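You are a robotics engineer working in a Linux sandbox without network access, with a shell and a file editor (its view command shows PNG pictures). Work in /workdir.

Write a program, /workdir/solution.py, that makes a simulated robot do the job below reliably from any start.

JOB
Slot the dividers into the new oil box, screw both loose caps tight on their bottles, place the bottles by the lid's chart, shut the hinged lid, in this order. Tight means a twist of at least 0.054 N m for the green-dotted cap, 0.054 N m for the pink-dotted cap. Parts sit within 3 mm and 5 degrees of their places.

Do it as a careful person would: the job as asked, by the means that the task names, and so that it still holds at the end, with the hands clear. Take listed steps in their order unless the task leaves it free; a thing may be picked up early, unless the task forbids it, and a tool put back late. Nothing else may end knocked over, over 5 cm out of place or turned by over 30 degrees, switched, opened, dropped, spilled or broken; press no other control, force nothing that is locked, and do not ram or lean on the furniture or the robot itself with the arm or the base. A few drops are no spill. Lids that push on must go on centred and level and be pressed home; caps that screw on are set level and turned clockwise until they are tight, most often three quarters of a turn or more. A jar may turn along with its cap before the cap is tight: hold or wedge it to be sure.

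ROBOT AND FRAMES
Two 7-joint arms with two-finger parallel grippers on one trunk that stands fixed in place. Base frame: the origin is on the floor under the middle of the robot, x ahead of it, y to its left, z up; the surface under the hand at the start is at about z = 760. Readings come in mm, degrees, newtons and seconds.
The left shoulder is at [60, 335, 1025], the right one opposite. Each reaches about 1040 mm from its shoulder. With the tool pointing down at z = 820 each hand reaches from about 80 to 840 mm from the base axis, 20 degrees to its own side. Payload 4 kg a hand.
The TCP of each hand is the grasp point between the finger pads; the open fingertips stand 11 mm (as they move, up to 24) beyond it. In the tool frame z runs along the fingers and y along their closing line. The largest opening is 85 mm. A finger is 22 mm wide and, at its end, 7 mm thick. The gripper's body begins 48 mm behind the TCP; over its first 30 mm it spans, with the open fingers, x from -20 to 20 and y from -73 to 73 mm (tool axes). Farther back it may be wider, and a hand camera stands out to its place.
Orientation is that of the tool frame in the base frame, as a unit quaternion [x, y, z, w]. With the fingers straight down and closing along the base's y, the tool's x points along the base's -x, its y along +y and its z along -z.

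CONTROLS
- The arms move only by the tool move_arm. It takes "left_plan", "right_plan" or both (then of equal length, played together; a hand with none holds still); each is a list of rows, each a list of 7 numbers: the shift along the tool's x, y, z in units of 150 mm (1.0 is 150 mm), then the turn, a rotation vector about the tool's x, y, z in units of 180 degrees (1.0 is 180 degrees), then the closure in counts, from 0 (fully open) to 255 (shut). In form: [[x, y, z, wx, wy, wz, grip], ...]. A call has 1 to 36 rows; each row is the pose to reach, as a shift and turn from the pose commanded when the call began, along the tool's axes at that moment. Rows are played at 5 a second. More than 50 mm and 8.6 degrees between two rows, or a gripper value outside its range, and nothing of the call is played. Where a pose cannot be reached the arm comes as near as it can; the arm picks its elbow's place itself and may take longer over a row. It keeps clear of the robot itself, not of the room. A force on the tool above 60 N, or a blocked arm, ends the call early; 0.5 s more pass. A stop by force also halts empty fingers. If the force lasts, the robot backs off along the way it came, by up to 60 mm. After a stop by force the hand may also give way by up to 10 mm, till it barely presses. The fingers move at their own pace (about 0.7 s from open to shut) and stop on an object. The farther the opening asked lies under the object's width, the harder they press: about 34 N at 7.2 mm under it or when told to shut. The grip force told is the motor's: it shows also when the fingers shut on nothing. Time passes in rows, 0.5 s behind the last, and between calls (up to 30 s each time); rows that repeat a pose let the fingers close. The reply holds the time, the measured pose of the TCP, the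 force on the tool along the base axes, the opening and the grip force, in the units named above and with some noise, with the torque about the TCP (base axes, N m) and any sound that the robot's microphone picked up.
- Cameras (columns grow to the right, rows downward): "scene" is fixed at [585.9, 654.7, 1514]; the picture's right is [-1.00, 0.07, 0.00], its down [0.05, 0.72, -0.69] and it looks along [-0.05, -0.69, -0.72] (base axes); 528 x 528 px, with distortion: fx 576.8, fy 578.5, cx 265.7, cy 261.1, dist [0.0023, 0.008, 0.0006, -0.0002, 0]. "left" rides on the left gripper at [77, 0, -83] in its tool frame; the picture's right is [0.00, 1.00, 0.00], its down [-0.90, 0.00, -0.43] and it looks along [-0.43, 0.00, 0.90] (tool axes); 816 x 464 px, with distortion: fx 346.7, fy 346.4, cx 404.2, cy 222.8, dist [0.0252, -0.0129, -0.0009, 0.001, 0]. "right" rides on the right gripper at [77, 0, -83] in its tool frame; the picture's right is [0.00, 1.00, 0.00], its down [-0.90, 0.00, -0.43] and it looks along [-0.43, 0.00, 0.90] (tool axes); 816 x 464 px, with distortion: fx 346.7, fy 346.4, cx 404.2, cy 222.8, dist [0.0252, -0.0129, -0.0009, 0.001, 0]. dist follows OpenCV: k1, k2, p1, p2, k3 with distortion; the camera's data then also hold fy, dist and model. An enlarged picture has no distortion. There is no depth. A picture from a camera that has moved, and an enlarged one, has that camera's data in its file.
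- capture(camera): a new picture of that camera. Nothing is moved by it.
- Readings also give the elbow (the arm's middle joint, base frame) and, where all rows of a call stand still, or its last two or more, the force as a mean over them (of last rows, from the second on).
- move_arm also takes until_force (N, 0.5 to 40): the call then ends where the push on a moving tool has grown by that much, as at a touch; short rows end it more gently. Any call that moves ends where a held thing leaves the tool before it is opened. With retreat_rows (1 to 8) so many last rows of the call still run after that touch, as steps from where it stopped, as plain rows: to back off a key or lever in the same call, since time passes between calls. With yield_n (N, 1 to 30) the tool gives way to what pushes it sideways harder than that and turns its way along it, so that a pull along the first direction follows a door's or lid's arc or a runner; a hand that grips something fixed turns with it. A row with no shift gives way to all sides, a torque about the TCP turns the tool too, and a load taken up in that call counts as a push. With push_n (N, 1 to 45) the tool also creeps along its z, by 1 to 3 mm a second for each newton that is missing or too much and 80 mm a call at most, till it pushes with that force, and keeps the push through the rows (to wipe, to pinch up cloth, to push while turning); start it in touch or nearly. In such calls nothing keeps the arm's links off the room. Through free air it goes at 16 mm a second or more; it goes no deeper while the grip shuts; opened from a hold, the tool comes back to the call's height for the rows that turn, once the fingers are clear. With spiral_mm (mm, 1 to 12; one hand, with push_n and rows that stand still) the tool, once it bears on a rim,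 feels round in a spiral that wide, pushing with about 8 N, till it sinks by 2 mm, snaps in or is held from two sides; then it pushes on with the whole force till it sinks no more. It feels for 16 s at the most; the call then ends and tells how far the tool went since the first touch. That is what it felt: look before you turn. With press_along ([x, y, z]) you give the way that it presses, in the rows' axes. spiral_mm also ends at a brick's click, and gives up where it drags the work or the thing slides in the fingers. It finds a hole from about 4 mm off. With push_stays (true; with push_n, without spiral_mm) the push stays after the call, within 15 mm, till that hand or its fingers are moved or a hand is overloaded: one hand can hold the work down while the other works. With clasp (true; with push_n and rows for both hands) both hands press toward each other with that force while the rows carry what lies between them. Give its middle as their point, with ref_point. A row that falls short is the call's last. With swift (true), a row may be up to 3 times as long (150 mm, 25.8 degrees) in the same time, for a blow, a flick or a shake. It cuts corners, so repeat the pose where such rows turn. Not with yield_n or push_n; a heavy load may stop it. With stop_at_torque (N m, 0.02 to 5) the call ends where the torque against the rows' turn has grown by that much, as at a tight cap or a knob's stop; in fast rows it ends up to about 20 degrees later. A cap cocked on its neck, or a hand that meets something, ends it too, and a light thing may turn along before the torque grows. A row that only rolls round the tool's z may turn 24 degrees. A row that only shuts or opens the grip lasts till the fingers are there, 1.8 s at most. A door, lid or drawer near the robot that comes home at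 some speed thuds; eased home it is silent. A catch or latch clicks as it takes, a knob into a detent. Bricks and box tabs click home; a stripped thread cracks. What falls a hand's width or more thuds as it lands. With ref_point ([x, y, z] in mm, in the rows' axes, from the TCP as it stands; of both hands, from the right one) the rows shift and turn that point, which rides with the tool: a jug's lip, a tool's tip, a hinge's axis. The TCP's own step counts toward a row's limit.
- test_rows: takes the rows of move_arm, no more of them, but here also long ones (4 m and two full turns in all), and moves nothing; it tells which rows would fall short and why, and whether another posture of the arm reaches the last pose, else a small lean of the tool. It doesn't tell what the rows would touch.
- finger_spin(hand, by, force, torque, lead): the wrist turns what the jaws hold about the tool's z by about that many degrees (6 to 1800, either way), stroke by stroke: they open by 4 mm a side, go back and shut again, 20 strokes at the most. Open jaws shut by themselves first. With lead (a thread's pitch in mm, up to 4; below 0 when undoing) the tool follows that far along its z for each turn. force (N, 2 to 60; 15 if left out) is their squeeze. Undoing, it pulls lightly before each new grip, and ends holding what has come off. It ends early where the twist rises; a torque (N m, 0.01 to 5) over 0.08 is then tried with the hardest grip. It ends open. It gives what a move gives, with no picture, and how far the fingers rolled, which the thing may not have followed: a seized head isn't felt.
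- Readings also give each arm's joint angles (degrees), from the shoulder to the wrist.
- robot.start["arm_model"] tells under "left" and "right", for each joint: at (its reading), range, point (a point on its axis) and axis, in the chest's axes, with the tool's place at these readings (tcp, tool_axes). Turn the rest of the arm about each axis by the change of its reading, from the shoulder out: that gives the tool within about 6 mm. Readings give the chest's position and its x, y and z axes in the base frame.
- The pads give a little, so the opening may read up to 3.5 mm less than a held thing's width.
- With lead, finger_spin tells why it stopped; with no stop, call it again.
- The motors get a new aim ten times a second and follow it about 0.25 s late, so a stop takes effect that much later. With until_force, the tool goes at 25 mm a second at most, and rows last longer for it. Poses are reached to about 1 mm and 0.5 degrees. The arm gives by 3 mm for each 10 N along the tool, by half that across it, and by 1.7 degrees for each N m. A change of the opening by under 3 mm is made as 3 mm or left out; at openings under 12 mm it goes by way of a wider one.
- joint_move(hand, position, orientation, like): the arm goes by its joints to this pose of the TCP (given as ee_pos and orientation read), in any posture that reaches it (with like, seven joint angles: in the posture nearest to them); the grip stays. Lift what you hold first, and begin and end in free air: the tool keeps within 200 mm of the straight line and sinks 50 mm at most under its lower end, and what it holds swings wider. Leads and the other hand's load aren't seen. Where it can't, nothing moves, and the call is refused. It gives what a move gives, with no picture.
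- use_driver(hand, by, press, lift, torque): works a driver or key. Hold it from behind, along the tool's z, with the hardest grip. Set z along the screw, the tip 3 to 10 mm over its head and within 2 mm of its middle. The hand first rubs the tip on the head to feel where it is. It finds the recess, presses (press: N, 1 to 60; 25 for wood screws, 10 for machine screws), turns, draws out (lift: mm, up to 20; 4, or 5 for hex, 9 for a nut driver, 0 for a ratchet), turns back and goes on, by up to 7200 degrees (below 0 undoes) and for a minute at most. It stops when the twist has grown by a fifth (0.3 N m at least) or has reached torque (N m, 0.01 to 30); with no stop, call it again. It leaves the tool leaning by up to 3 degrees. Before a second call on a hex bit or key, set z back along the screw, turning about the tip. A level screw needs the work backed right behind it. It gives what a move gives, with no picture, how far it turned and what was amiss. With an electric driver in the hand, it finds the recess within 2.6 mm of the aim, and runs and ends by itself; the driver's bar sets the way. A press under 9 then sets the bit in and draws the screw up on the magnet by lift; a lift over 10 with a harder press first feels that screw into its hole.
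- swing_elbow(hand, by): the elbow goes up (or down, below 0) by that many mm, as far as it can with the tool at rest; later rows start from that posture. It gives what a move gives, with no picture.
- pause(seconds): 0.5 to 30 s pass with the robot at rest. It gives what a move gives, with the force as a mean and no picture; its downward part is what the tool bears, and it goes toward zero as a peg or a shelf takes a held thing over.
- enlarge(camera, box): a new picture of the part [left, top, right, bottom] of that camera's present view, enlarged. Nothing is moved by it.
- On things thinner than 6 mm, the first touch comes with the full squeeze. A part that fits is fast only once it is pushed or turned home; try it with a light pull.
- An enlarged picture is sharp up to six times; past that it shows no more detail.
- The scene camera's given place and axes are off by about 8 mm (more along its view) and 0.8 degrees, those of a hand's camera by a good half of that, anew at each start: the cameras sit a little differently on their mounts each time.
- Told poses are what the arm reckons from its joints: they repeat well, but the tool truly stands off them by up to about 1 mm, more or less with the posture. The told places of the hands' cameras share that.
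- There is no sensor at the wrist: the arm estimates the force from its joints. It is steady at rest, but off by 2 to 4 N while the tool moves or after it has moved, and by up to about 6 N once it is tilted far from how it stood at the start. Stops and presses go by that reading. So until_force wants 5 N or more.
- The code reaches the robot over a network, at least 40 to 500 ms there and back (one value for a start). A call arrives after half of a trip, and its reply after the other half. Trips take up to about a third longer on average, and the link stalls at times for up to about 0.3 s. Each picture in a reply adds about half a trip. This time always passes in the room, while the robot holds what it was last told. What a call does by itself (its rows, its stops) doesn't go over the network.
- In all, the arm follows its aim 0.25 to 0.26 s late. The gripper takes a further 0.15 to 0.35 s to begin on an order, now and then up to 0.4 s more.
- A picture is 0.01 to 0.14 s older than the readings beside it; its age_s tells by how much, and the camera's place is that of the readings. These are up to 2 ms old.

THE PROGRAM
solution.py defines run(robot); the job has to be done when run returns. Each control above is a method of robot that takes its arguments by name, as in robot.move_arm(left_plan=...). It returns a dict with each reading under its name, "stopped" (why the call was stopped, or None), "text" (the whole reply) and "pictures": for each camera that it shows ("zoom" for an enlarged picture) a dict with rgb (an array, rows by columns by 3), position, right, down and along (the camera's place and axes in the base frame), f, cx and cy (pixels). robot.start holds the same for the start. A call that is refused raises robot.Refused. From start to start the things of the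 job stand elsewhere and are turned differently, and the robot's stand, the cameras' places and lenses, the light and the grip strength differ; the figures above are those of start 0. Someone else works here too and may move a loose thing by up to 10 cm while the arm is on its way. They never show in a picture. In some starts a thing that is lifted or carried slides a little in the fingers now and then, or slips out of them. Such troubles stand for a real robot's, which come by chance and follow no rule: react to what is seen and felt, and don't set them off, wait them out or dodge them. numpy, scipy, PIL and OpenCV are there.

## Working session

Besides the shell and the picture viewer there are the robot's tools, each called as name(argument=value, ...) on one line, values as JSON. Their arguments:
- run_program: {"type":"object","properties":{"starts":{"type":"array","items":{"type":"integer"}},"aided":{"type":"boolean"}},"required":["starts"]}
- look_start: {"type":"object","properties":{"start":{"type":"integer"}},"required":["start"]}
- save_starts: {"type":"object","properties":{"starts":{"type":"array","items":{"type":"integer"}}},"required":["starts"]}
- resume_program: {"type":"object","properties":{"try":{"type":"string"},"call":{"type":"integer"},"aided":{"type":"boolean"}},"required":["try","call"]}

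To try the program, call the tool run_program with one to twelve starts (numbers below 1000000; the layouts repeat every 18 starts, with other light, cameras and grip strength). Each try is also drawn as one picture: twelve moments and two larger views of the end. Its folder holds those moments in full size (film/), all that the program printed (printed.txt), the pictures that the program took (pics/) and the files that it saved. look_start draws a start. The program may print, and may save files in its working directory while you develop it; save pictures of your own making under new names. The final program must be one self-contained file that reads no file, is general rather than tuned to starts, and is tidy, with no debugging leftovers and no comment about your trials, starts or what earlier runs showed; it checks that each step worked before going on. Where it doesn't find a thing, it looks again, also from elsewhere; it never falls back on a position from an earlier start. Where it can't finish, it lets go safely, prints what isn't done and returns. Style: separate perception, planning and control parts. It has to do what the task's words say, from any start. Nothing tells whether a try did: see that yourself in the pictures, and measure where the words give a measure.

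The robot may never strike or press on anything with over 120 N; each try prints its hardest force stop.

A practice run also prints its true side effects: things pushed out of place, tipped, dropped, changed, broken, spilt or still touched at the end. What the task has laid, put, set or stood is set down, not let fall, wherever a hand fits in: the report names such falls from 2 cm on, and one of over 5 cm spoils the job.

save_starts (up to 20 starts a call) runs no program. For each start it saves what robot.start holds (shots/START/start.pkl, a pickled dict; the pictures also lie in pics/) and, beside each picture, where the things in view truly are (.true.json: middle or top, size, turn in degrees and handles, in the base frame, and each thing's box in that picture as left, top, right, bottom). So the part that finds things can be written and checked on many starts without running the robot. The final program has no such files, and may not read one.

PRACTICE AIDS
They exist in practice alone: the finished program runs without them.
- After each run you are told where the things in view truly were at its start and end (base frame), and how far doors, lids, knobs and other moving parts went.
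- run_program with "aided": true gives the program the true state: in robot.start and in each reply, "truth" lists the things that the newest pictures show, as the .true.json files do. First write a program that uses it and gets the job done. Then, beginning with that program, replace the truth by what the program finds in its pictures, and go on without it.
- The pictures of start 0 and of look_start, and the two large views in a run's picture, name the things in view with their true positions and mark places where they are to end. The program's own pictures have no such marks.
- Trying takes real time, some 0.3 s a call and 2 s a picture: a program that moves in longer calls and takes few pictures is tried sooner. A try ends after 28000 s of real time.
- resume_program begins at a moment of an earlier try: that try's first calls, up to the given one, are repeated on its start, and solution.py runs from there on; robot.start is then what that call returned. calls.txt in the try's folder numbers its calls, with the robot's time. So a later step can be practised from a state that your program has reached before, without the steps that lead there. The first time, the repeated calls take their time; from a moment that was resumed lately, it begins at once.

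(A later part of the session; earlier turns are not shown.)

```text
truly, at the end (base frame, mm): long divider middle [591.0, -2.0, 790.0], turned 0.0 degrees; short divider middle [611.0, -21.0, 790.0], turned -90.0 degrees; long divider middle [591.0, -39.0, 790.0], turned 0.0 degrees; short divider middle [570.0, -21.0, 790.0], turned -90.0 degrees; patchouli oil bottle middle [630.0, 16.0, 804.0], turned -146.0 degrees; lime oil bottle middle [630.0, -21.0, 802.0], turned -152.0 degrees; clove oil bottle middle [631.0, -57.0, 804.0], turned -121.0 degrees; jasmine oil bottle middle [591.0, 17.0, 804.0], turned -134.0 degrees; chamomile oil bottle middle [590.0, -21.0, 804.0], turned -89.0 degrees; rose oil bottle middle [590.0, -58.0, 802.0], turned 151.0 degrees; pepper oil bottle middle [551.0, 16.0, 804.0], turned -123.0 degrees; mandarin oil bottle middle [551.0, -20.0, 804.0], turned -160.0 degrees; juniper oil bottle middle [551.0, -57.0, 804.0], turned -99.0 degrees; green-dotted cap middle [630.0, -21.0, 825.0], turned -55.0 degrees; pink-dotted cap middle [590.0, -58.0, 825.0], turned 88.0 degrees; hinged lid middle [591.0, -21.0, 840.0], turned to -0.0 degrees (shut 0.0, open 108.0)
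truly, parts that move: hinged lid turns from 0 (shut) to 108 (open) degrees: 108 at the start, -0 to 108 on the way, -0 at the end
                                                                                                                                                                                                                                                                                                                                                                                                                                                                                                                                                                                                                                                                                                                                                                                                                                                                                                                                                                                                                                                                                                                                                                                                                                                                                                                                                                                                                                                                                                                                                                                                                                                                                                                                                                                                                                                                                                                                                                                                                                                                                                                                                                                                                                                                                                                                                            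                                                                                                                                                                                                                   
END t 1150.9 cpu 45

start 703: the program ran to its end; ended at 1038 s after 662 calls; force stops 0; side effects: none; picture: runs/035_start703/film.png
truly, at the start (base frame, mm): long divider middle [560.0, -265.0, 785.0], turned -90.0 degrees; short divider middle [460.0, -265.0, 785.0], turned -90.0 degrees; long divider middle [510.0, -265.0, 785.0], turned -90.0 degrees; short divider middle [410.0, -265.0, 785.0], turned -90.0 degrees; patchouli oil bottle middle [500.0, 113.0, 799.0], turned -115.0 degrees; lime oil bottle middle [440.0, 55.0, 797.0], turned -78.0 degrees; clove oil bottle middle [560.0, 55.0, 799.0], turned -91.0 degrees; jasmine oil bottle middle [560.0, 171.0, 799.0], turned -104.0 degrees; chamomile oil bottle middle [541.0, 253.0, 772.0], turned -177.0 degrees; rose oil bottle middle [402.0, 100.0, 797.0], turned -25.0 degrees; pepper oil bottle middle [500.0, 51.0, 799.0], turned -93.0 degrees; mandarin oil bottle middle [462.0, 203.0, 799.0], turned -41.0 degrees; juniper oil bottle middle [560.0, 109.0, 799.0], turned -69.0 degrees; green-dotted cap middle [384.0, 12.0, 778.0], turned -172.0 degrees; pink-dotted cap middle [352.0, 105.0, 778.0], turned -176.0 degrees; hinged lid middle [603.0, -70.0, 868.0], turned to 108.0 degrees (shut 0.0, open 108.0)
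truly, at the end (base frame, mm): long divider middle [490.0, -52.0, 790.0], turned 0.0 degrees; short divider middle [510.0, -71.0, 790.0], turned -90.0 degrees; long divider middle [490.0, -89.0, 790.0], turned 0.0 degrees; short divider middle [470.0, -71.0, 790.0], turned -90.0 degrees; patchouli oil bottle middle [530.0, -34.0, 804.0], turned -25.0 degrees; lime oil bottle middle [530.0, -70.0, 802.0], turned -155.0 degrees; clove oil bottle middle [531.0, -108.0, 804.0], turned -121.0 degrees; jasmine oil bottle middle [492.0, -34.0, 804.0], turned -134.0 degrees; chamomile oil bottle middle [492.0, -70.0, 804.0], turned -168.0 degrees; rose oil bottle middle [491.0, -107.0, 802.0], turned -145.0 degrees; pepper oil bottle middle [451.0, -34.0, 804.0], turned -78.0 degrees; mandarin oil bottle middle [451.0, -70.0, 804.0], turned -71.0 degrees; juniper oil bottle middle [451.0, -107.0, 804.0], turned -85.0 degrees; green-dotted cap middle [530.0, -70.0, 825.0], turned 50.0 degrees; pink-dotted cap middle [491.0, -107.0, 825.0], turned 35.0 degrees; hinged lid middle [490.0, -70.0, 840.0], turned to -0.0 degrees (shut 0.0, open 108.0)
truly, parts that move: hinged lid turns from 0 (shut) to 108 (open) degrees: 108 at the start, -0 to 108 on the way, -0 at the end
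                                                                                                                                                                                                                                                                                                                                                                                                                                                                                                                                                                                                                                                                                                                                                                                                                                                                                                                                                                                                                                                                                                                                                                                                                                                                                                                                                                                                                                                                                                                                                                                                                                                                                                                                                                                                                                                                                                                                                                                                                                                                                                                                                                                                                                                                                                                                                                                                                                                                                                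                                                                               
END t 1038.2 cpu 39

start 704: the program ran to its end; ended at 1143 s after 660 calls; force stops 0; side effects: none; picture: runs/035_start704/film.png
truly, at the start (base frame, mm): long divider middle [560.0, -215.0, 785.0], turned -90.0 degrees; short divider middle [460.0, -215.0, 785.0], turned -90.0 degrees; long divider middle [510.0, -215.0, 785.0], turned -90.0 degrees; short divider middle [410.0, -215.0, 785.0], turned -90.0 degrees; patchouli oil bottle middle [493.0, 156.0, 799.0], turned -98.0 degrees; lime oil bottle middle [428.0, 116.0, 797.0], turned 76.0 degrees; clove oil bottle middle [560.0, 105.0, 799.0], turned -91.0 degrees; jasmine oil bottle middle [563.0, 301.0, 790.0], turned -167.0 degrees; chamomile oil bottle middle [511.0, 247.0, 799.0], turned 52.0 degrees; rose oil bottle middle [440.0, 159.0, 797.0], turned -80.0 degrees; pepper oil bottle middle [493.0, 109.0, 799.0], turned 74.0 degrees; mandarin oil bottle middle [404.0, 236.0, 799.0], turned -19.0 degrees; juniper oil bottle middle [560.0, 159.0, 799.0], turned -69.0 degrees; green-dotted cap middle [370.0, 121.0, 778.0], turned 88.0 degrees; pink-dotted cap middle [325.0, 175.0, 769.0], turned 152.0 degrees; hinged lid middle [603.0, -20.0, 868.0], turned to 108.0 degrees (shut 0.0, open 108.0)
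truly, at the end (base frame, mm): long divider middle [490.0, -2.0, 790.0], turned 0.0 degrees; short divider middle [511.0, -21.0, 790.0], turned -90.0 degrees; long divider middle [490.0, -39.0, 790.0], turned 0.0 degrees; short divider middle [470.0, -21.0, 790.0], turned -90.0 degrees; patchouli oil bottle middle [530.0, 16.0, 804.0], turned -128.0 degrees; lime oil bottle middle [530.0, -21.0, 802.0], turned -28.0 degrees; clove oil bottle middle [531.0, -57.0, 804.0], turned -91.0 degrees; jasmine oil bottle middle [491.0, 16.0, 804.0], turned 148.0 degrees; chamomile oil bottle middle [491.0, -20.0, 804.0], turned 22.0 degrees; rose oil bottle middle [492.0, -56.0, 802.0], turned 99.0 degrees; pepper oil bottle middle [451.0, 16.0, 804.0], turned 74.0 degrees; mandarin oil bottle middle [452.0, -21.0, 804.0], turned -64.0 degrees; juniper oil bottle middle [451.0, -57.0, 804.0], turned -92.0 degrees; green-dotted cap middle [530.0, -21.0, 825.0], turned -26.0 degrees; pink-dotted cap middle [492.0, -56.0, 825.0], turned -78.0 degrees; hinged lid middle [490.0, -20.0, 840.0], turned to -0.0 degrees (shut 0.0, open 108.0)
truly, parts that move: hinged lid turns from 0 (shut) to 108 (open) degrees: 108 at the start, -0 to 108 on the way, -0 at the end
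                                                                                                                                                                                                                                                                                                                                                                                                                                                                                                                                                                                                                                                                                                                                                                                                                                                                                                                                                                                                                                                                                                                                                                                                                                                                                                                                                                                                                                                                                                                                                                                                                                                                                                                                                                                                                                                                                                                                                                                                                                                                                                                                                                                                                                                                                                                                                                                                                                                                                                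                                                                               
END t 1143.0 cpu 46

start 705: the program ran to its end; ended at 1096 s after 719 calls; force stops 0; side effects: none; picture: runs/035_start705/film.png
truly, at the start (base frame, mm): long divider middle [610.0, -215.0, 785.0], turned -90.0 degrees; short divider middle [510.0, -215.0, 785.0], turned -90.0 degrees; long divider middle [560.0, -215.0, 785.0], turned -90.0 degrees; short divider middle [460.0, -215.0, 785.0], turned -90.0 degrees; patchouli oil bottle middle [550.0, 163.0, 799.0], turned -115.0 degrees; lime oil bottle middle [486.0, 74.0, 797.0], turned 103.0 degrees; clove oil bottle middle [593.0, 120.0, 799.0], turned 85.0 degrees; jasmine oil bottle middle [617.0, 253.0, 799.0], turned -33.0 degrees; chamomile oil bottle middle [550.0, 217.0, 799.0], turned -67.0 degrees; rose oil bottle middle [490.0, 159.0, 797.0], turned -80.0 degrees; pepper oil bottle middle [550.0, 101.0, 799.0], turned -93.0 degrees; mandarin oil bottle middle [470.0, 240.0, 799.0], turned -171.0 degrees; juniper oil bottle middle [634.0, 169.0, 799.0], turned -18.0 degrees; green-dotted cap middle [441.0, 3.0, 778.0], turned -69.0 degrees; pink-dotted cap middle [433.0, 159.0, 778.0], turned -90.0 degrees; hinged lid middle [653.0, -20.0, 868.0], turned to 108.0 degrees (shut 0.0, open 108.0)
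truly, at the end (base frame, mm): long divider middle [540.0, -2.0, 790.0], turned 0.0 degrees; short divider middle [560.0, -21.0, 790.0], turned -90.0 degrees; long divider middle [540.0, -39.0, 790.0], turned 0.0 degrees; short divider middle [520.0, -21.0, 790.0], turned -90.0 degrees; patchouli oil bottle middle [579.0, 16.0, 804.0], turned -40.0 degrees; lime oil bottle middle [579.0, -19.0, 802.0], turned 76.0 degrees; clove oil bottle middle [580.0, -57.0, 804.0], turned 40.0 degrees; jasmine oil bottle middle [541.0, 17.0, 804.0], turned 81.0 degrees; chamomile oil bottle middle [540.0, -19.0, 804.0], turned -97.0 degrees; rose oil bottle middle [540.0, -57.0, 802.0], turned -173.0 degrees; pepper oil bottle middle [500.0, 17.0, 804.0], turned -123.0 degrees; mandarin oil bottle middle [500.0, -20.0, 804.0], turned 159.0 degrees; juniper oil bottle middle [501.0, -56.0, 804.0], turned -48.0 degrees; green-dotted cap middle [579.0, -19.0, 825.0], turned -151.0 degrees; pink-dotted cap middle [540.0, -57.0, 825.0], turned 162.0 degrees; hinged lid middle [540.0, -20.0, 840.0], turned to -0.0 degrees (shut 0.0, open 108.0)
truly, parts that move: hinged lid turns from 0 (shut) to 108 (open) degrees: 108 at the start, -0 to 108 on the way, -0 at the end
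                                                                                                                                                                                                                                                                                                                                                                                                                                                                                                                                                                                                                                                                                                                                                                                                                                                                                                                                                                                                                                                                                                                                                                                                                                                                                                                                                                                                                                                                                                                                                                                                                                                                                                                                                                                                                                                                                                                                                                                                                                                                                                                                                                                                                                                                                                                                                                                                                                                                                                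                                                                               
END t 1095.7 cpu 54

start 706: the program ran to its end; ended at 1414 s after 849 calls; force stops 0; side effects: none; picture: runs/035_start706/film.png
truly, at the start (base frame, mm): long divider middle [610.0, -115.0, 785.0], turned -90.0 degrees; short divider middle [510.0, -115.0, 785.0], turned -90.0 degrees; long divider middle [560.0, -115.0, 785.0], turned -90.0 degrees; short divider middle [460.0, -115.0, 785.0], turned -90.0 degrees; patchouli oil bottle middle [550.0, 263.0, 799.0], turned -115.0 degrees; lime oil bottle middle [497.0, 190.0, 797.0], turned 24.0 degrees; clove oil bottle middle [610.0, 205.0, 799.0], turned -91.0 degrees; jasmine oil bottle middle [654.0, 397.0, 773.0], turned -168.0 degrees; chamomile oil bottle middle [550.0, 317.0, 799.0], turned -67.0 degrees; rose oil bottle middle [490.0, 259.0, 797.0], turned -80.0 degrees; pepper oil bottle middle [550.0, 201.0, 799.0], turned -93.0 degrees; mandarin oil bottle middle [402.0, 337.0, 799.0], turned -60.0 degrees; juniper oil bottle middle [610.0, 259.0, 799.0], turned -69.0 degrees; green-dotted cap middle [379.0, 178.0, 769.0], turned -62.0 degrees; pink-dotted cap middle [381.0, 279.0, 769.0], turned 157.0 degrees; hinged lid middle [653.0, 80.0, 868.0], turned to 108.0 degrees (shut 0.0, open 108.0)
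truly, at the end (base frame, mm): long divider middle [540.0, 98.0, 790.0], turned 0.0 degrees; short divider middle [560.0, 80.0, 790.0], turned -90.0 degrees; long divider middle [540.0, 61.0, 790.0], turned 0.0 degrees; short divider middle [520.0, 79.0, 790.0], turned -90.0 degrees; patchouli oil bottle middle [580.0, 118.0, 804.0], turned -55.0 degrees; lime oil bottle middle [580.0, 80.0, 802.0], turned -68.0 degrees; clove oil bottle middle [580.0, 42.0, 804.0], turned -136.0 degrees; jasmine oil bottle middle [539.0, 116.0, 804.0], turned 111.0 degrees; chamomile oil bottle middle [541.0, 80.0, 804.0], turned -112.0 degrees; rose oil bottle middle [541.0, 43.0, 802.0], turned 158.0 degrees; pepper oil bottle middle [501.0, 116.0, 804.0], turned -123.0 degrees; mandarin oil bottle middle [500.0, 80.0, 804.0], turned -104.0 degrees; juniper oil bottle middle [501.0, 43.0, 804.0], turned -84.0 degrees; green-dotted cap middle [580.0, 80.0, 825.0], turned 163.0 degrees; pink-dotted cap middle [541.0, 43.0, 825.0], turned 86.0 degrees; hinged lid middle [540.0, 80.0, 840.0], turned to -0.0 degrees (shut 0.0, open 108.0)
truly, parts that move: hinged lid turns from 0 (shut) to 108 (open) degrees: 108 at the start, -0 to 108 on the way, -0 at the end
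                                                                                                                                                                                                                                                                                                                                                                                                                                                                                                                                                                                                                                                                                                                                                                                                                                                                                                                                                                                                                                                                                                                                                                                                                                                                                                                                                                                                                                                                                                                                                                                                                                                                                                                                                                                                                                                                                                                                                                                                                                                                                                                                                                                                                                                                                                                                                                                                                                                                                                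                                                                              
END t 1414.4 cpu 209

start 707: the program ran to its end; ended at 1378 s after 786 calls; force stops 0; side effects: none; picture: runs/035_start707/film.png
truly, at the start (base frame, mm): long divider middle [710.0, -165.0, 785.0], turned -90.0 degrees; short divider middle [610.0, -165.0, 785.0], turned -90.0 degrees; long divider middle [660.0, -165.0, 785.0], turned -90.0 degrees; short divider middle [560.0, -165.0, 785.0], turned -90.0 degrees; patchouli oil bottle middle [650.0, 213.0, 799.0], turned -115.0 degrees; lime oil bottle middle [587.0, 140.0, 797.0], turned -163.0 degrees; clove oil bottle middle [710.0, 155.0, 799.0], turned -91.0 degrees; jasmine oil bottle middle [730.0, 343.0, 772.0], turned -1.0 degrees; chamomile oil bottle middle [651.0, 298.0, 799.0], turned -112.0 degrees; rose oil bottle middle [590.0, 209.0, 797.0], turned -80.0 degrees; pepper oil bottle middle [637.0, 171.0, 799.0], turned -1.0 degrees; mandarin oil bottle middle [567.0, 303.0, 799.0], turned 28.0 degrees; juniper oil bottle middle [704.0, 223.0, 799.0], turned -116.0 degrees; green-dotted cap middle [504.0, 127.0, 778.0], turned -27.0 degrees; pink-dotted cap middle [475.0, 236.0, 770.0], turned 88.0 degrees; hinged lid middle [753.0, 30.0, 868.0], turned to 108.0 degrees (shut 0.0, open 108.0)
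truly, at the end (base frame, mm): long divider middle [640.0, 46.0, 790.0], turned -179.0 degrees; short divider middle [660.0, 28.0, 790.0], turned -89.0 degrees; long divider middle [640.0, 9.0, 790.0], turned 1.0 degrees; short divider middle [620.0, 27.0, 790.0], turned -89.0 degrees; patchouli oil bottle middle [679.0, 66.0, 804.0], turned -40.0 degrees; lime oil bottle middle [680.0, 29.0, 802.0], turned 110.0 degrees; clove oil bottle middle [681.0, -8.0, 804.0], turned -121.0 degrees; jasmine oil bottle middle [641.0, 64.0, 804.0], turned -74.0 degrees; chamomile oil bottle middle [641.0, 28.0, 804.0], turned -156.0 degrees; rose oil bottle middle [640.0, -9.0, 802.0], turned -92.0 degrees; pepper oil bottle middle [600.0, 65.0, 804.0], turned 44.0 degrees; mandarin oil bottle middle [601.0, 27.0, 804.0], turned -18.0 degrees; juniper oil bottle middle [601.0, -9.0, 804.0], turned -131.0 degrees; green-dotted cap middle [680.0, 29.0, 825.0], turned -130.0 degrees; pink-dotted cap middle [640.0, -9.0, 825.0], turned -42.0 degrees; hinged lid middle [640.0, 28.0, 840.0], turned to -0.0 degrees (shut 0.0, open 108.0)
truly, parts that move: hinged lid turns from 0 (shut) to 108 (open) degrees: 108 at the start, -0 to 108 on the way, -0 at the end
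                                                                                                                                                                                                                                                                                                                                                                                                                                                                                                                                                                                                                                                                                                                                                                                                                                                                                                                                                                                                                                                                                                                                                                                                                                                                                                                                                                                                                                                                                                                                                                                                                                                                                                                                                                                                                                                                                                                                                                                                                                                                                                                                                                                                                                                                                                                                                                                                                                                                                                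                                                                               
END t 1378.2 cpu 59

start 708: the program ran to its end; ended at 971 s after 631 calls; force stops 0; side effects: none; picture: runs/035_start708/film.png
truly, at the start (base frame, mm): long divider middle [560.0, -165.0, 785.0], turned -90.0 degrees; short divider middle [460.0, -165.0, 785.0], turned -90.0 degrees; long divider middle [510.0, -165.0, 785.0], turned -90.0 degrees; short divider middle [410.0, -165.0, 785.0], turned -90.0 degrees; patchouli oil bottle middle [500.0, 213.0, 799.0], turned -115.0 degrees; lime oil bottle middle [439.0, 139.0, 797.0], turned -81.0 degrees; clove oil bottle middle [556.0, 136.0, 799.0], turned 137.0 degrees; jasmine oil bottle middle [537.0, 380.0, 790.0], turned -19.0 degrees; chamomile oil bottle middle [532.0, 272.0, 799.0], turned 95.0 degrees; rose oil bottle middle [416.0, 198.0, 797.0], turned -80.0 degrees; pepper oil bottle middle [497.0, 122.0, 799.0], turned 68.0 degrees; mandarin oil bottle middle [399.0, 246.0, 799.0], turned -11.0 degrees; juniper oil bottle middle [587.0, 228.0, 799.0], turned 14.0 degrees; green-dotted cap middle [352.0, 141.0, 778.0], turned 115.0 degrees; pink-dotted cap middle [329.0, 227.0, 769.0], turned -104.0 degrees; hinged lid middle [603.0, 30.0, 868.0], turned to 108.0 degrees (shut 0.0, open 108.0)
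truly, at the end (base frame, mm): long divider middle [490.0, 48.0, 790.0], turned 0.0 degrees; short divider middle [510.0, 29.0, 790.0], turned -90.0 degrees; long divider middle [490.0, 11.0, 790.0], turned 0.0 degrees; short divider middle [470.0, 29.0, 790.0], turned -90.0 degrees; patchouli oil bottle middle [529.0, 66.0, 804.0], turned -41.0 degrees; lime oil bottle middle [529.0, 30.0, 802.0], turned -177.0 degrees; clove oil bottle middle [530.0, -6.0, 804.0], turned 92.0 degrees; jasmine oil bottle middle [489.0, 67.0, 804.0], turned -64.0 degrees; chamomile oil bottle middle [490.0, 30.0, 804.0], turned 65.0 degrees; rose oil bottle middle [491.0, -7.0, 802.0], turned 157.0 degrees; pepper oil bottle middle [450.0, 67.0, 804.0], turned 112.0 degrees; mandarin oil bottle middle [451.0, 29.0, 804.0], turned -41.0 degrees; juniper oil bottle middle [451.0, -7.0, 804.0], turned -16.0 degrees; green-dotted cap middle [529.0, 30.0, 825.0], turned 13.0 degrees; pink-dotted cap middle [491.0, -7.0, 825.0], turned 87.0 degrees; hinged lid middle [490.0, 30.0, 840.0], turned to -0.0 degrees (shut 0.0, open 108.0)
truly, parts that move: hinged lid turns from 0 (shut) to 108 (open) degrees: 108 at the start, -0 to 108 on the way, -0 at the end
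                                                                                                                                                                                                                                                                                                                                                                                                                                                                                                                                                                                                                                                                                                                                                                                                                                                                                                                                                                                                                                                                                                                                                                                                                                                                                                                                                                                                                                                                                                                                                                                                                                                                                                                                                                                                                                                                                                                                                                                                                                                                                                                                                                                                                                                                                                                                                                                                                                                                                                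                                                                                
END t 970.6 cpu 38

start 709: the program ran to its end; ended at 1188 s after 810 calls; force stops 0; side effects: none; picture: runs/035_start709/film.png
truly, at the start (base frame, mm): long divider middle [660.0, -115.0, 785.0], turned -90.0 degrees; short divider middle [560.0, -115.0, 785.0], turned -90.0 degrees; long divider middle [610.0, -115.0, 785.0], turned -90.0 degrees; short divider middle [510.0, -115.0, 785.0], turned -90.0 degrees; patchouli oil bottle middle [600.0, 263.0, 799.0], turned -115.0 degrees; lime oil bottle middle [527.0, 208.0, 797.0], turned -26.0 degrees; clove oil bottle middle [657.0, 173.0, 799.0], turned -151.0 degrees; jasmine oil bottle middle [705.0, 404.0, 790.0], turned 16.0 degrees; chamomile oil bottle middle [613.0, 428.0, 790.0], turned 137.0 degrees; rose oil bottle middle [540.0, 259.0, 797.0], turned -80.0 degrees; pepper oil bottle middle [617.0, 220.0, 799.0], turned -93.0 degrees; mandarin oil bottle middle [572.0, 341.0, 799.0], turned -2.0 degrees; juniper oil bottle middle [660.0, 259.0, 799.0], turned -69.0 degrees; green-dotted cap middle [465.0, 175.0, 778.0], turned 100.0 degrees; pink-dotted cap middle [495.0, 258.0, 778.0], turned -172.0 degrees; hinged lid middle [703.0, 80.0, 868.0], turned to 108.0 degrees (shut 0.0, open 108.0)
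truly, at the end (base frame, mm): long divider middle [590.0, 98.0, 790.0], turned 0.0 degrees; short divider middle [610.0, 79.0, 790.0], turned -90.0 degrees; long divider middle [590.0, 61.0, 790.0], turned 0.0 degrees; short divider middle [570.0, 79.0, 790.0], turned -90.0 degrees; patchouli oil bottle middle [629.0, 116.0, 804.0], turned -40.0 degrees; lime oil bottle middle [630.0, 80.0, 802.0], turned -160.0 degrees; clove oil bottle middle [630.0, 44.0, 804.0], turned -136.0 degrees; jasmine oil bottle middle [590.0, 117.0, 804.0], turned -30.0 degrees; chamomile oil bottle middle [591.0, 80.0, 804.0], turned 77.0 degrees; rose oil bottle middle [590.0, 44.0, 802.0], turned 170.0 degrees; pepper oil bottle middle [550.0, 117.0, 804.0], turned -108.0 degrees; mandarin oil bottle middle [551.0, 80.0, 804.0], turned -47.0 degrees; juniper oil bottle middle [550.0, 44.0, 804.0], turned -99.0 degrees; green-dotted cap middle [630.0, 80.0, 825.0], turned -61.0 degrees; pink-dotted cap middle [590.0, 44.0, 825.0], turned 59.0 degrees; hinged lid middle [590.0, 80.0, 840.0], turned to -0.0 degrees (shut 0.0, open 108.0)
truly, parts that move: hinged lid turns from 0 (shut) to 108 (open) degrees: 108 at the start, -0 to 108 on the way, -0 at the end
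                                                                                                                                                                                                                                                                                                                                                                                                                                                                                                                                                                                                                                                                                                                                                                                                                                                                                                                                                                                                                                                                                                                                                                                                                                                                                                                                                                                                                                                                                                                                                                                                                                                                                                                                                                                                                                                                                                                                                                                                                                                                                                                                                                                                                                                                                                                                                                                                                                                                                                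                                                                              
END t 1188.0 cpu 124

start 710: the program ran to its end; ended at 2018 s after 1109 calls; force stops 0; side effects: none; picture: runs/035_start710/film.png
truly, at the start (base frame, mm): long divider middle [660.0, -165.0, 785.0], turned -90.0 degrees; short divider middle [560.0, -165.0, 785.0], turned -90.0 degrees; long divider middle [610.0, -165.0, 785.0], turned -90.0 degrees; short divider middle [510.0, -165.0, 785.0], turned -90.0 degrees; patchouli oil bottle middle [600.0, 213.0, 799.0], turned -115.0 degrees; lime oil bottle middle [507.0, 133.0, 797.0], turned -120.0 degrees; clove oil bottle middle [660.0, 155.0, 799.0], turned -91.0 degrees; jasmine oil bottle middle [660.0, 271.0, 799.0], turned -104.0 degrees; chamomile oil bottle middle [600.0, 267.0, 799.0], turned -67.0 degrees; rose oil bottle middle [526.0, 198.0, 797.0], turned 158.0 degrees; pepper oil bottle middle [616.0, 160.0, 799.0], turned -99.0 degrees; mandarin oil bottle middle [540.0, 271.0, 799.0], turned -106.0 degrees; juniper oil bottle middle [685.0, 221.0, 799.0], turned -139.0 degrees; green-dotted cap middle [491.0, 73.0, 778.0], turned -90.0 degrees; pink-dotted cap middle [432.0, 198.0, 770.0], turned -96.0 degrees; hinged lid middle [703.0, 30.0, 868.0], turned to 108.0 degrees (shut 0.0, open 108.0)
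truly, at the end (base frame, mm): long divider middle [587.0, 44.0, 790.0], turned 2.0 degrees; short divider middle [607.0, 27.0, 790.0], turned -88.0 degrees; long divider middle [588.0, 8.0, 790.0], turned 2.0 degrees; short divider middle [567.0, 25.0, 790.0], turned 92.0 degrees; patchouli oil bottle middle [626.0, 64.0, 804.0], turned -40.0 degrees; lime oil bottle middle [627.0, 29.0, 802.0], turned 180.0 degrees; clove oil bottle middle [629.0, -8.0, 804.0], turned -121.0 degrees; jasmine oil bottle middle [587.0, 64.0, 804.0], turned -149.0 degrees; chamomile oil bottle middle [588.0, 26.0, 804.0], turned -126.0 degrees; rose oil bottle middle [590.0, -10.0, 802.0], turned 42.0 degrees; pepper oil bottle middle [546.0, 62.0, 804.0], turned -137.0 degrees; mandarin oil bottle middle [548.0, 25.0, 804.0], turned -76.0 degrees; juniper oil bottle middle [550.0, -12.0, 804.0], turned 31.0 degrees; green-dotted cap middle [627.0, 29.0, 825.0], turned 178.0 degrees; pink-dotted cap middle [590.0, -10.0, 825.0], turned -66.0 degrees; hinged lid middle [587.0, 26.0, 840.0], turned to -0.0 degrees (shut 0.0, open 108.0)
truly, parts that move: hinged lid turns from 0 (shut) to 108 (open) degrees: 108 at the start, -0 to 108 on the way, -0 at the end
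                                                                                                                                                                                                                                                                                                                                                                                                                                                                                                                                                                                                                                                                                                                                                                                                                                                                                                                                                                                                                                                                                                                                                                                                                                                                                                                                                                                                                                                                                                                                                                                                                                                                                                                                                                                                                                                                                                                                                                                                                                                                                                                                                                                                                                                                                                                                                                                                                                                                                                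                                                                              
END t 2017.7 cpu 115

start 711: the program ran to its end; ended at 1262 s after 750 calls; force stops 0; side effects: none; picture: runs/035_start711/film.png
truly, at the start (base frame, mm): long divider middle [560.0, -65.0, 785.0], turned -90.0 degrees; short divider middle [460.0, -65.0, 785.0], turned -90.0 degrees; long divider middle [510.0, -65.0, 785.0], turned -90.0 degrees; short divider middle [410.0, -65.0, 785.0], turned -90.0 degrees; patchouli oil bottle middle [500.0, 313.0, 799.0], turned -115.0 degrees; lime oil bottle middle [427.0, 243.0, 797.0], turned 29.0 degrees; clove oil bottle middle [560.0, 255.0, 799.0], turned -91.0 degrees; jasmine oil bottle middle [554.0, 440.0, 772.0], turned 179.0 degrees; chamomile oil bottle middle [531.0, 359.0, 799.0], turned -168.0 degrees; rose oil bottle middle [440.0, 309.0, 797.0], turned -80.0 degrees; pepper oil bottle middle [494.0, 221.0, 799.0], turned -82.0 degrees; mandarin oil bottle middle [442.0, 440.0, 772.0], turned -180.0 degrees; juniper oil bottle middle [571.0, 306.0, 799.0], turned 45.0 degrees; green-dotted cap middle [326.0, 264.0, 770.0], turned -80.0 degrees; pink-dotted cap middle [383.0, 309.0, 778.0], turned -90.0 degrees; hinged lid middle [603.0, 130.0, 868.0], turned to 108.0 degrees (shut 0.0, open 108.0)
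truly, at the end (base frame, mm): long divider middle [490.0, 148.0, 790.0], turned 0.0 degrees; short divider middle [510.0, 129.0, 790.0], turned -90.0 degrees; long divider middle [491.0, 111.0, 790.0], turned 0.0 degrees; short divider middle [470.0, 129.0, 790.0], turned -90.0 degrees; patchouli oil bottle middle [530.0, 167.0, 804.0], turned -70.0 degrees; lime oil bottle middle [530.0, 128.0, 802.0], turned -94.0 degrees; clove oil bottle middle [531.0, 93.0, 804.0], turned -136.0 degrees; jasmine oil bottle middle [491.0, 165.0, 804.0], turned 127.0 degrees; chamomile oil bottle middle [491.0, 130.0, 804.0], turned 148.0 degrees; rose oil bottle middle [491.0, 92.0, 802.0], turned 124.0 degrees; pepper oil bottle middle [451.0, 166.0, 804.0], turned -37.0 degrees; mandarin oil bottle middle [452.0, 129.0, 804.0], turned 173.0 degrees; juniper oil bottle middle [451.0, 93.0, 804.0], turned 15.0 degrees; green-dotted cap middle [530.0, 128.0, 825.0], turned 43.0 degrees; pink-dotted cap middle [491.0, 92.0, 825.0], turned 110.0 degrees; hinged lid middle [490.0, 130.0, 840.0], turned to -0.0 degrees (shut 0.0, open 108.0)
truly, parts that move: hinged lid turns from 0 (shut) to 108 (open) degrees: 108 at the start, -0 to 108 on the way, -0 at the end
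                                                                                                                                                                                                                                                                                                                                                                                                                                                                                                                                                                                                                                                                                                                                                                                                                                                                                                                                                                                                                                                                                                                                                                                                                                                                                                                                                                                                                                                                                                                                                                                                                                                                                                                                                                                                                                                                                                                                                                                                                                                                                                                                                                                                                                                                                                                                                                                                                                                                                                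                                                                               
END t 1262.0 cpu 47
```

```bash
cd /workdir; ls runs | tail -30; cat sm.sh; cat fn.sh; cat build.sh; wc -l src/*
```

```text
033_start600
033_start601
033_start602
033_start603
033_start604
033_start605
033_start606
033_start607
034_start0
034_start100
034_start207
034_start22
034_start404
034_start411
034_start418
034_start53
034_start600
034_start9
035_start700
035_start701
035_start702
035_start703
035_start704
035_start705
035_start706
035_start707
035_start708
035_start709
035_start710
035_start711
#!/bin/bash
for d in runs/$1*/; do echo "## $d $(tail -1 $d/printed.txt)"; grep -n "^## \|Setback\|^== [^l]\|== lay\|Not done\|Trace\|Error" $d/printed.txt | grep -v "on purpose" | sed -e '/## drop/!s/\[.*//' -e 's/== //' -e 's/ left//; s/ right//' -e 's/put_in_cell bottle/P/; s/insert div/D/; s/stand_up/up/; s/; the commanded.*//; s/bottle#/b/; s/\.0//g' | awk -F: '{n=$1; $1=""; if ($0~/Setback|Not done|Trace|Error|## /) printf "\n   !%s%s ->", n, substr($0,1,150); else printf "%s", $0} END{print ""}' | head -${2:-24}; done
f () 
{ 
    sed -n "$2p" runs/$1/printed.txt | sed -e 's/; the commanded pose.*//' -e 's/stopped in //' -e 's/the force on the tool changed by as much as was asked/TOUCH/' -e "s/{'until_force': \([0-9]*\).0}/u\1/" -e 's/ J \[[^]]*\]//' | cut -c1-${3:-170};
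    echo
}
#!/bin/bash
# ./build.sh        final program;  ./build.sh spy [exp]   with logging
cd /workdir
cat src/00_head.py src/20_perception.py src/30_planning.py src/40_control.py src/50_job.py > solution.py
for f in "$@"; do cat dev/$f.py >> solution.py; done
python -m py_compile solution.py && wc -l solution.py
   307 src/00_head.py
   800 src/20_perception.py
   559 src/30_planning.py
   212 src/40_control.py
   593 src/50_job.py
  2471 total
```

```bash
cd /workdir; ./sm.sh 035 | sed 's/screw_on cap/S/g; s/run_down b/R/g; s/tighten b/T/g; s/relocate/rel/g; s/cap#None/c/g' | cut -c1-400 | head -80
```

```text
## runs/035_start700/ END t 1083.5 cpu 40
 D122 D122 D113 D113 S#3 R3 T3 S#7 R7 T7 P#7 P#2 P#6 P#8 P#3 P#0 P#1 P#4 P#5 swing_lid
## runs/035_start701/ END t 1240.0 cpu 38
 D122 D122 D113 D113 S#3 R3 T3 up c rel c S#7 R7 T7 P#2 P#7 P#6 P#8 P#3 P#0 P#4 P#5 up b1 rel b1 P#1 swing_lid
## runs/035_start702/ END t 1150.9 cpu 45
 D122 D122 D113 D113 S#3 R3 T3 up c rel c up c rel c S#7 R7 T7 P#2 P#7 P#6 P#3 P#0 P#8 P#5 up b4 rel b4 P#4 up b1 rel b1 P#1 swing_lid
## runs/035_start703/ END t 1038.2 cpu 39
 D122 D122 D113 D113 S#3 R3 T3 S#7 R7 T7 P#2 P#7 P#6 P#3 P#0 P#8 P#5 P#1 up b4 rel b4 P#4 swing_lid
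## runs/035_start704/ END t 1143.0 cpu 46
 D122 D122 D113 D113 S#3 R3 set_aside <generator object plans_to_set_aside at  rel b3 T3 S#7 R7 T7 P#6 P#2 P#7 P#8 P#0 P#3 P#1 P#4 P#5 swing_lid
## runs/035_start705/ END t 1095.7 cpu 54
 D122 D122 D113 D113 S#3 R3 T3 S#7 R7 T7 P#7 P#2 P#6 P#3 P#8 P#0 P#4 P#1 P#5
   !821 Setback  the thing slipped out of the fingers -> up b5 rel b5 up b5 rel b5
   !903 Setback  it found no way there; nothing moved -> P#5 swing_lid
## runs/035_start706/ END t 1414.4 cpu 209
 D122 D122 D113 D113 up c rel c S#3 R3
   !387 Setback  not all bottles and caps are in sight -> T3 S#7 R7 T7 P#7 P#2 P#6
   !824 Setback  not all bottles and caps are in sight -> P#3 P#0 P#8 P#4 P#1 up b5 rel b5 P#5 swing_lid
## runs/035_start707/ END t 1378.2 cpu 59
 D122 D122 D113 D113 up c rel c up c rel c S#3 R3 T3
   !409 Setback  the thing slipped out of the fingers -> up b3 rel b3 T3 S#7 R7 T7 P#3 P#7 P#6 P#2 P#8 P#0 P#4 P#1 up b5 rel b5 P#5 swing_lid
## runs/035_start708/ END t 970.6 cpu 38
 D122 D122 D113 D113 S#3 R3 T3 S#7 R7 T7 P#2 P#6 P#7 P#3 P#8 P#0 P#1 P#4 P#5 swing_lid
## runs/035_start709/ END t 1188.0 cpu 124
 D122 D122 D113 D113 S#3 R3 T3 S#7 R7 T7 P#6 P#7 P#2 P#3 P#0 P#8 P#1 P#5 P#4 swing_lid
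## runs/035_start710/ END t 2017.7 cpu 115
 D122 D122 D113 D113 square_up div113 square_up div113 square_up div113
   !382 Setback  the thing slipped out of the fingers -> lay_flat div113 turn_on_edge div113 D113 up c rel c up c rel c S#3 R3 T3 S#7 R7 T7 P#7 P#6 P#2
   !980 Setback  the thing met something before it was down -> P#2 P#3 P#8 P#0
   !1157 Setback  the thing met something before it was down -> P#0
   !1210 Setback  the thing slipped out of the fingers -> up b0 set_aside <generator object plans_to_make_room at  rel b2 up b0 rel b0 P#4
   !1351 Setback  the thing slipped out of the fingers -> P#1 P#5 P#4 up b0 rel b0 P#0 P#2 swing_lid
## runs/035_start711/ END t 1262.0 cpu 47
 D122 D122 D113 D113 S#3 R3 T3 up c rel c up c rel c S#7 R7 T7 P#2 P#7 P#6 P#3 P#0 P#8 P#4 up b5 rel b5 P#5 up b1 rel b1 P#1 swing_lid
```

```bash
cd /workdir; . ./fn.sh; grep -n "Setback\|^== " runs/035_start710/printed.txt | cut -c1-170 | head -90
```

```text
70:== insert div122[660.3, -165.2, 785.0]@90.0 r0
111:== insert div122[610.2, -165.2, 785.0]@90.0 r0
152:== insert div113[560.2, -165.4, 785.0]@90.0 r0
192:== insert div113[510.4, -165.4, 785.0]@90.0 r0
237:== square_up div113[510.4, -165.4, 785.0]@90.0 r0
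321:== square_up div113[510.4, -165.4, 785.0]@90.0 r0
376:== square_up div113[510.4, -165.4, 785.0]@90.0 r0
382:Setback: the thing slipped out of the fingers
383:== let_go left
384:== let_go right
414:== lay_flat div113[471.0, 3.4, 770.5]@92.7 r-90
458:== turn_on_edge div113[471.8, -103.6, 770.5]@92.1 r-90 div113[567.3, 25.5, 790.0]@-88.0 r0
489:== insert div113[471.8, -103.6, 770.5]@92.1 r-90
532:== stand_up cap#None[424.8, 198.3, 770.5] ax-2
538:== relocate left cap#None[441.7, 196.9, 770.5] ax176 [428.29, 198.0, 786.5, -4.5, -0.0, 0.0] [468.4, -3.0, 795.5, 40.92, 0.0, 0.0] 21.0
572:== stand_up cap#None[466.7, -4.6, 779.5] ax40
578:== relocate left cap#None[479.9, 6.7, 779.5] ax-135 [464.56, -8.65, 797.87, -135.0, -22.0, 0.0] [461.51, 209.23, 790.69, -55.0, 68.0, 0.0]
617:== screw_on left cap#3[473.5, 193.9, 769.0] open#3[526.4, 198.5, 769.0] [473.46, 193.87, 795.5, -15.0, 0.0, 0.0]
649:== run_down left bottle#3[526.6, 198.5, 769.0]
681:== tighten bottle#3[528.6, 197.8, 769.0] [528.63, 197.82, 837.0, -15.0, 0.0, 0.0]
739:== screw_on left cap#7[491.7, 73.9, 769.0] open#7[507.5, 133.4, 769.0] [491.65, 73.91, 803.5, -15.0, 0.0, 0.0]
771:== run_down left bottle#7[507.5, 133.4, 769.0]
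803:== tighten bottle#7[511.3, 132.2, 769.0] [511.25, 132.24, 837.0, -30.0, 0.0, 0.0]
876:== put_in_cell left bottle#7[512.9, 130.5, 769.0] [508.06, 133.29, 839.22, -30.0, 18.0, 0.0] [621.7, 29.14, 844.22, 0.0, 18.0, 0.0]
916:== put_in_cell left bottle#6[660.3, 155.6, 769.0] [657.3, 156.43, 838.55, -15.0, 10.0, 0.0] [626.65, -4.83, 843.55, -45.0, 10.0, 0.0]
954:== put_in_cell left bottle#2[616.4, 160.5, 769.0] [616.37, 160.52, 837.0, -15.0, 0.0, 0.0] [546.95, 62.97, 842.0, -30.0, 0.0, 0.0]
980:Setback: the thing met something before it was down
981:== let_go left
1001:== let_go right
1016:== put_in_cell left bottle#2[613.9, 162.0, 769.0] [613.92, 162.04, 837.0, -15.0, 0.0, 0.0] [546.77, 63.09, 842.0, -30.0, 0.0, 0.0]
1053:== put_in_cell left bottle#3[530.1, 197.8, 769.0] [527.09, 198.64, 838.55, -15.0, 10.0, 0.0] [587.04, -6.31, 843.55, -45.0, 10.0, 0.0]
1093:== put_in_cell left bottle#8[600.4, 213.2, 769.0] [595.0, 214.63, 839.22, -15.0, 18.0, 0.0] [623.36, 60.98, 844.22, 60.0, 18.0, 0.0]
1131:== put_in_cell left bottle#0[685.0, 221.3, 769.0] [685.04, 221.29, 837.0, -15.0, 0.0, 0.0] [549.6, -10.13, 842.0, -30.0, 0.0, 0.0]
1157:Setback: the thing met something before it was down
1158:== let_go left
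1178:== let_go right
1193:== put_in_cell left bottle#0[681.7, 223.1, 769.0] [681.73, 223.11, 837.0, -15.0, 0.0, 0.0] [549.22, -10.26, 842.0, -30.0, 0.0, 0.0]
1210:Setback: the thing slipped out of the fingers
1211:== let_go left
1215:== let_go right
1247:== stand_up bottle#0[580.9, 71.9, 820.7] ax-110 tilt92
1248:== set_aside <generator object plans_to_make_room at 
1249:== relocate left bottle#2[547.6, 63.1, 774.0] [547.61, 63.1, 842.0, -15.0, 0.0, 0.0] [512.83, 124.96, 837.0, -30.0, 0.0, 0.0]
1300:== stand_up bottle#0[581.0, 71.5, 819.1] ax-110 tilt92
1301:== relocate left bottle#0[581.0, 71.5, 819.1] ax-110 tilt92 [573.72, 51.21, 832.69, -109.72, 0.0, 0.0] [575.05, 145.78, 795.91, 50.71, 2.23, 0.0] 25.0
1334:== put_in_cell left bottle#4[600.2, 267.1, 769.0] [600.2, 267.1, 837.0, 0.0, 0.0, 0.0] [587.65, 27.76, 842.0, -45.0, 0.0, 0.0]
1351:Setback: the thing slipped out of the fingers
1352:== let_go left
1355:== let_go right
1370:== put_in_cell left bottle#1[540.3, 271.0, 769.0] [533.47, 274.96, 839.39, -30.0, 26.0, 0.0] [540.25, 26.47, 844.39, 0.0, 26.0, 0.0]
1407:== put_in_cell left bottle#5[660.1, 271.3, 769.0] [660.08, 271.28, 837.0, 0.0, 0.0, 0.0] [586.42, 64.42, 842.0, -45.0, 0.0, 0.0]
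1444:== put_in_cell left bottle#4[599.6, 271.6, 769.0] [599.62, 271.56, 837.0, -0.0, 0.0, 0.0] [587.73, 27.75, 842.0, -45.0, 0.0, 0.0]
1481:== stand_up bottle#0[562.5, 131.4, 781.5] ax50
1483:== relocate left bottle#0[562.5, 131.4, 781.5] ax50 [602.65, 180.12, 797.87, 50.5, -22.0, 0.0] [515.95, 181.58, 832.19, 50.5, 68.0, 0.0]
1521:== put_in_cell left bottle#0[527.2, 193.7, 769.0] [527.19, 193.73, 837.0, -15.0, 0.0, 0.0] [549.38, -10.11, 842.0, -45.0, 0.0, 0.0]
1558:== put_in_cell left bottle#2[513.3, 125.7, 769.0] [513.31, 125.73, 837.0, -30.0, 0.0, 0.0] [547.04, 62.96, 842.0, -45.0, 0.0, 0.0]
1604:== swing_lid
1624:== let_go left
1627:== let_go right
```

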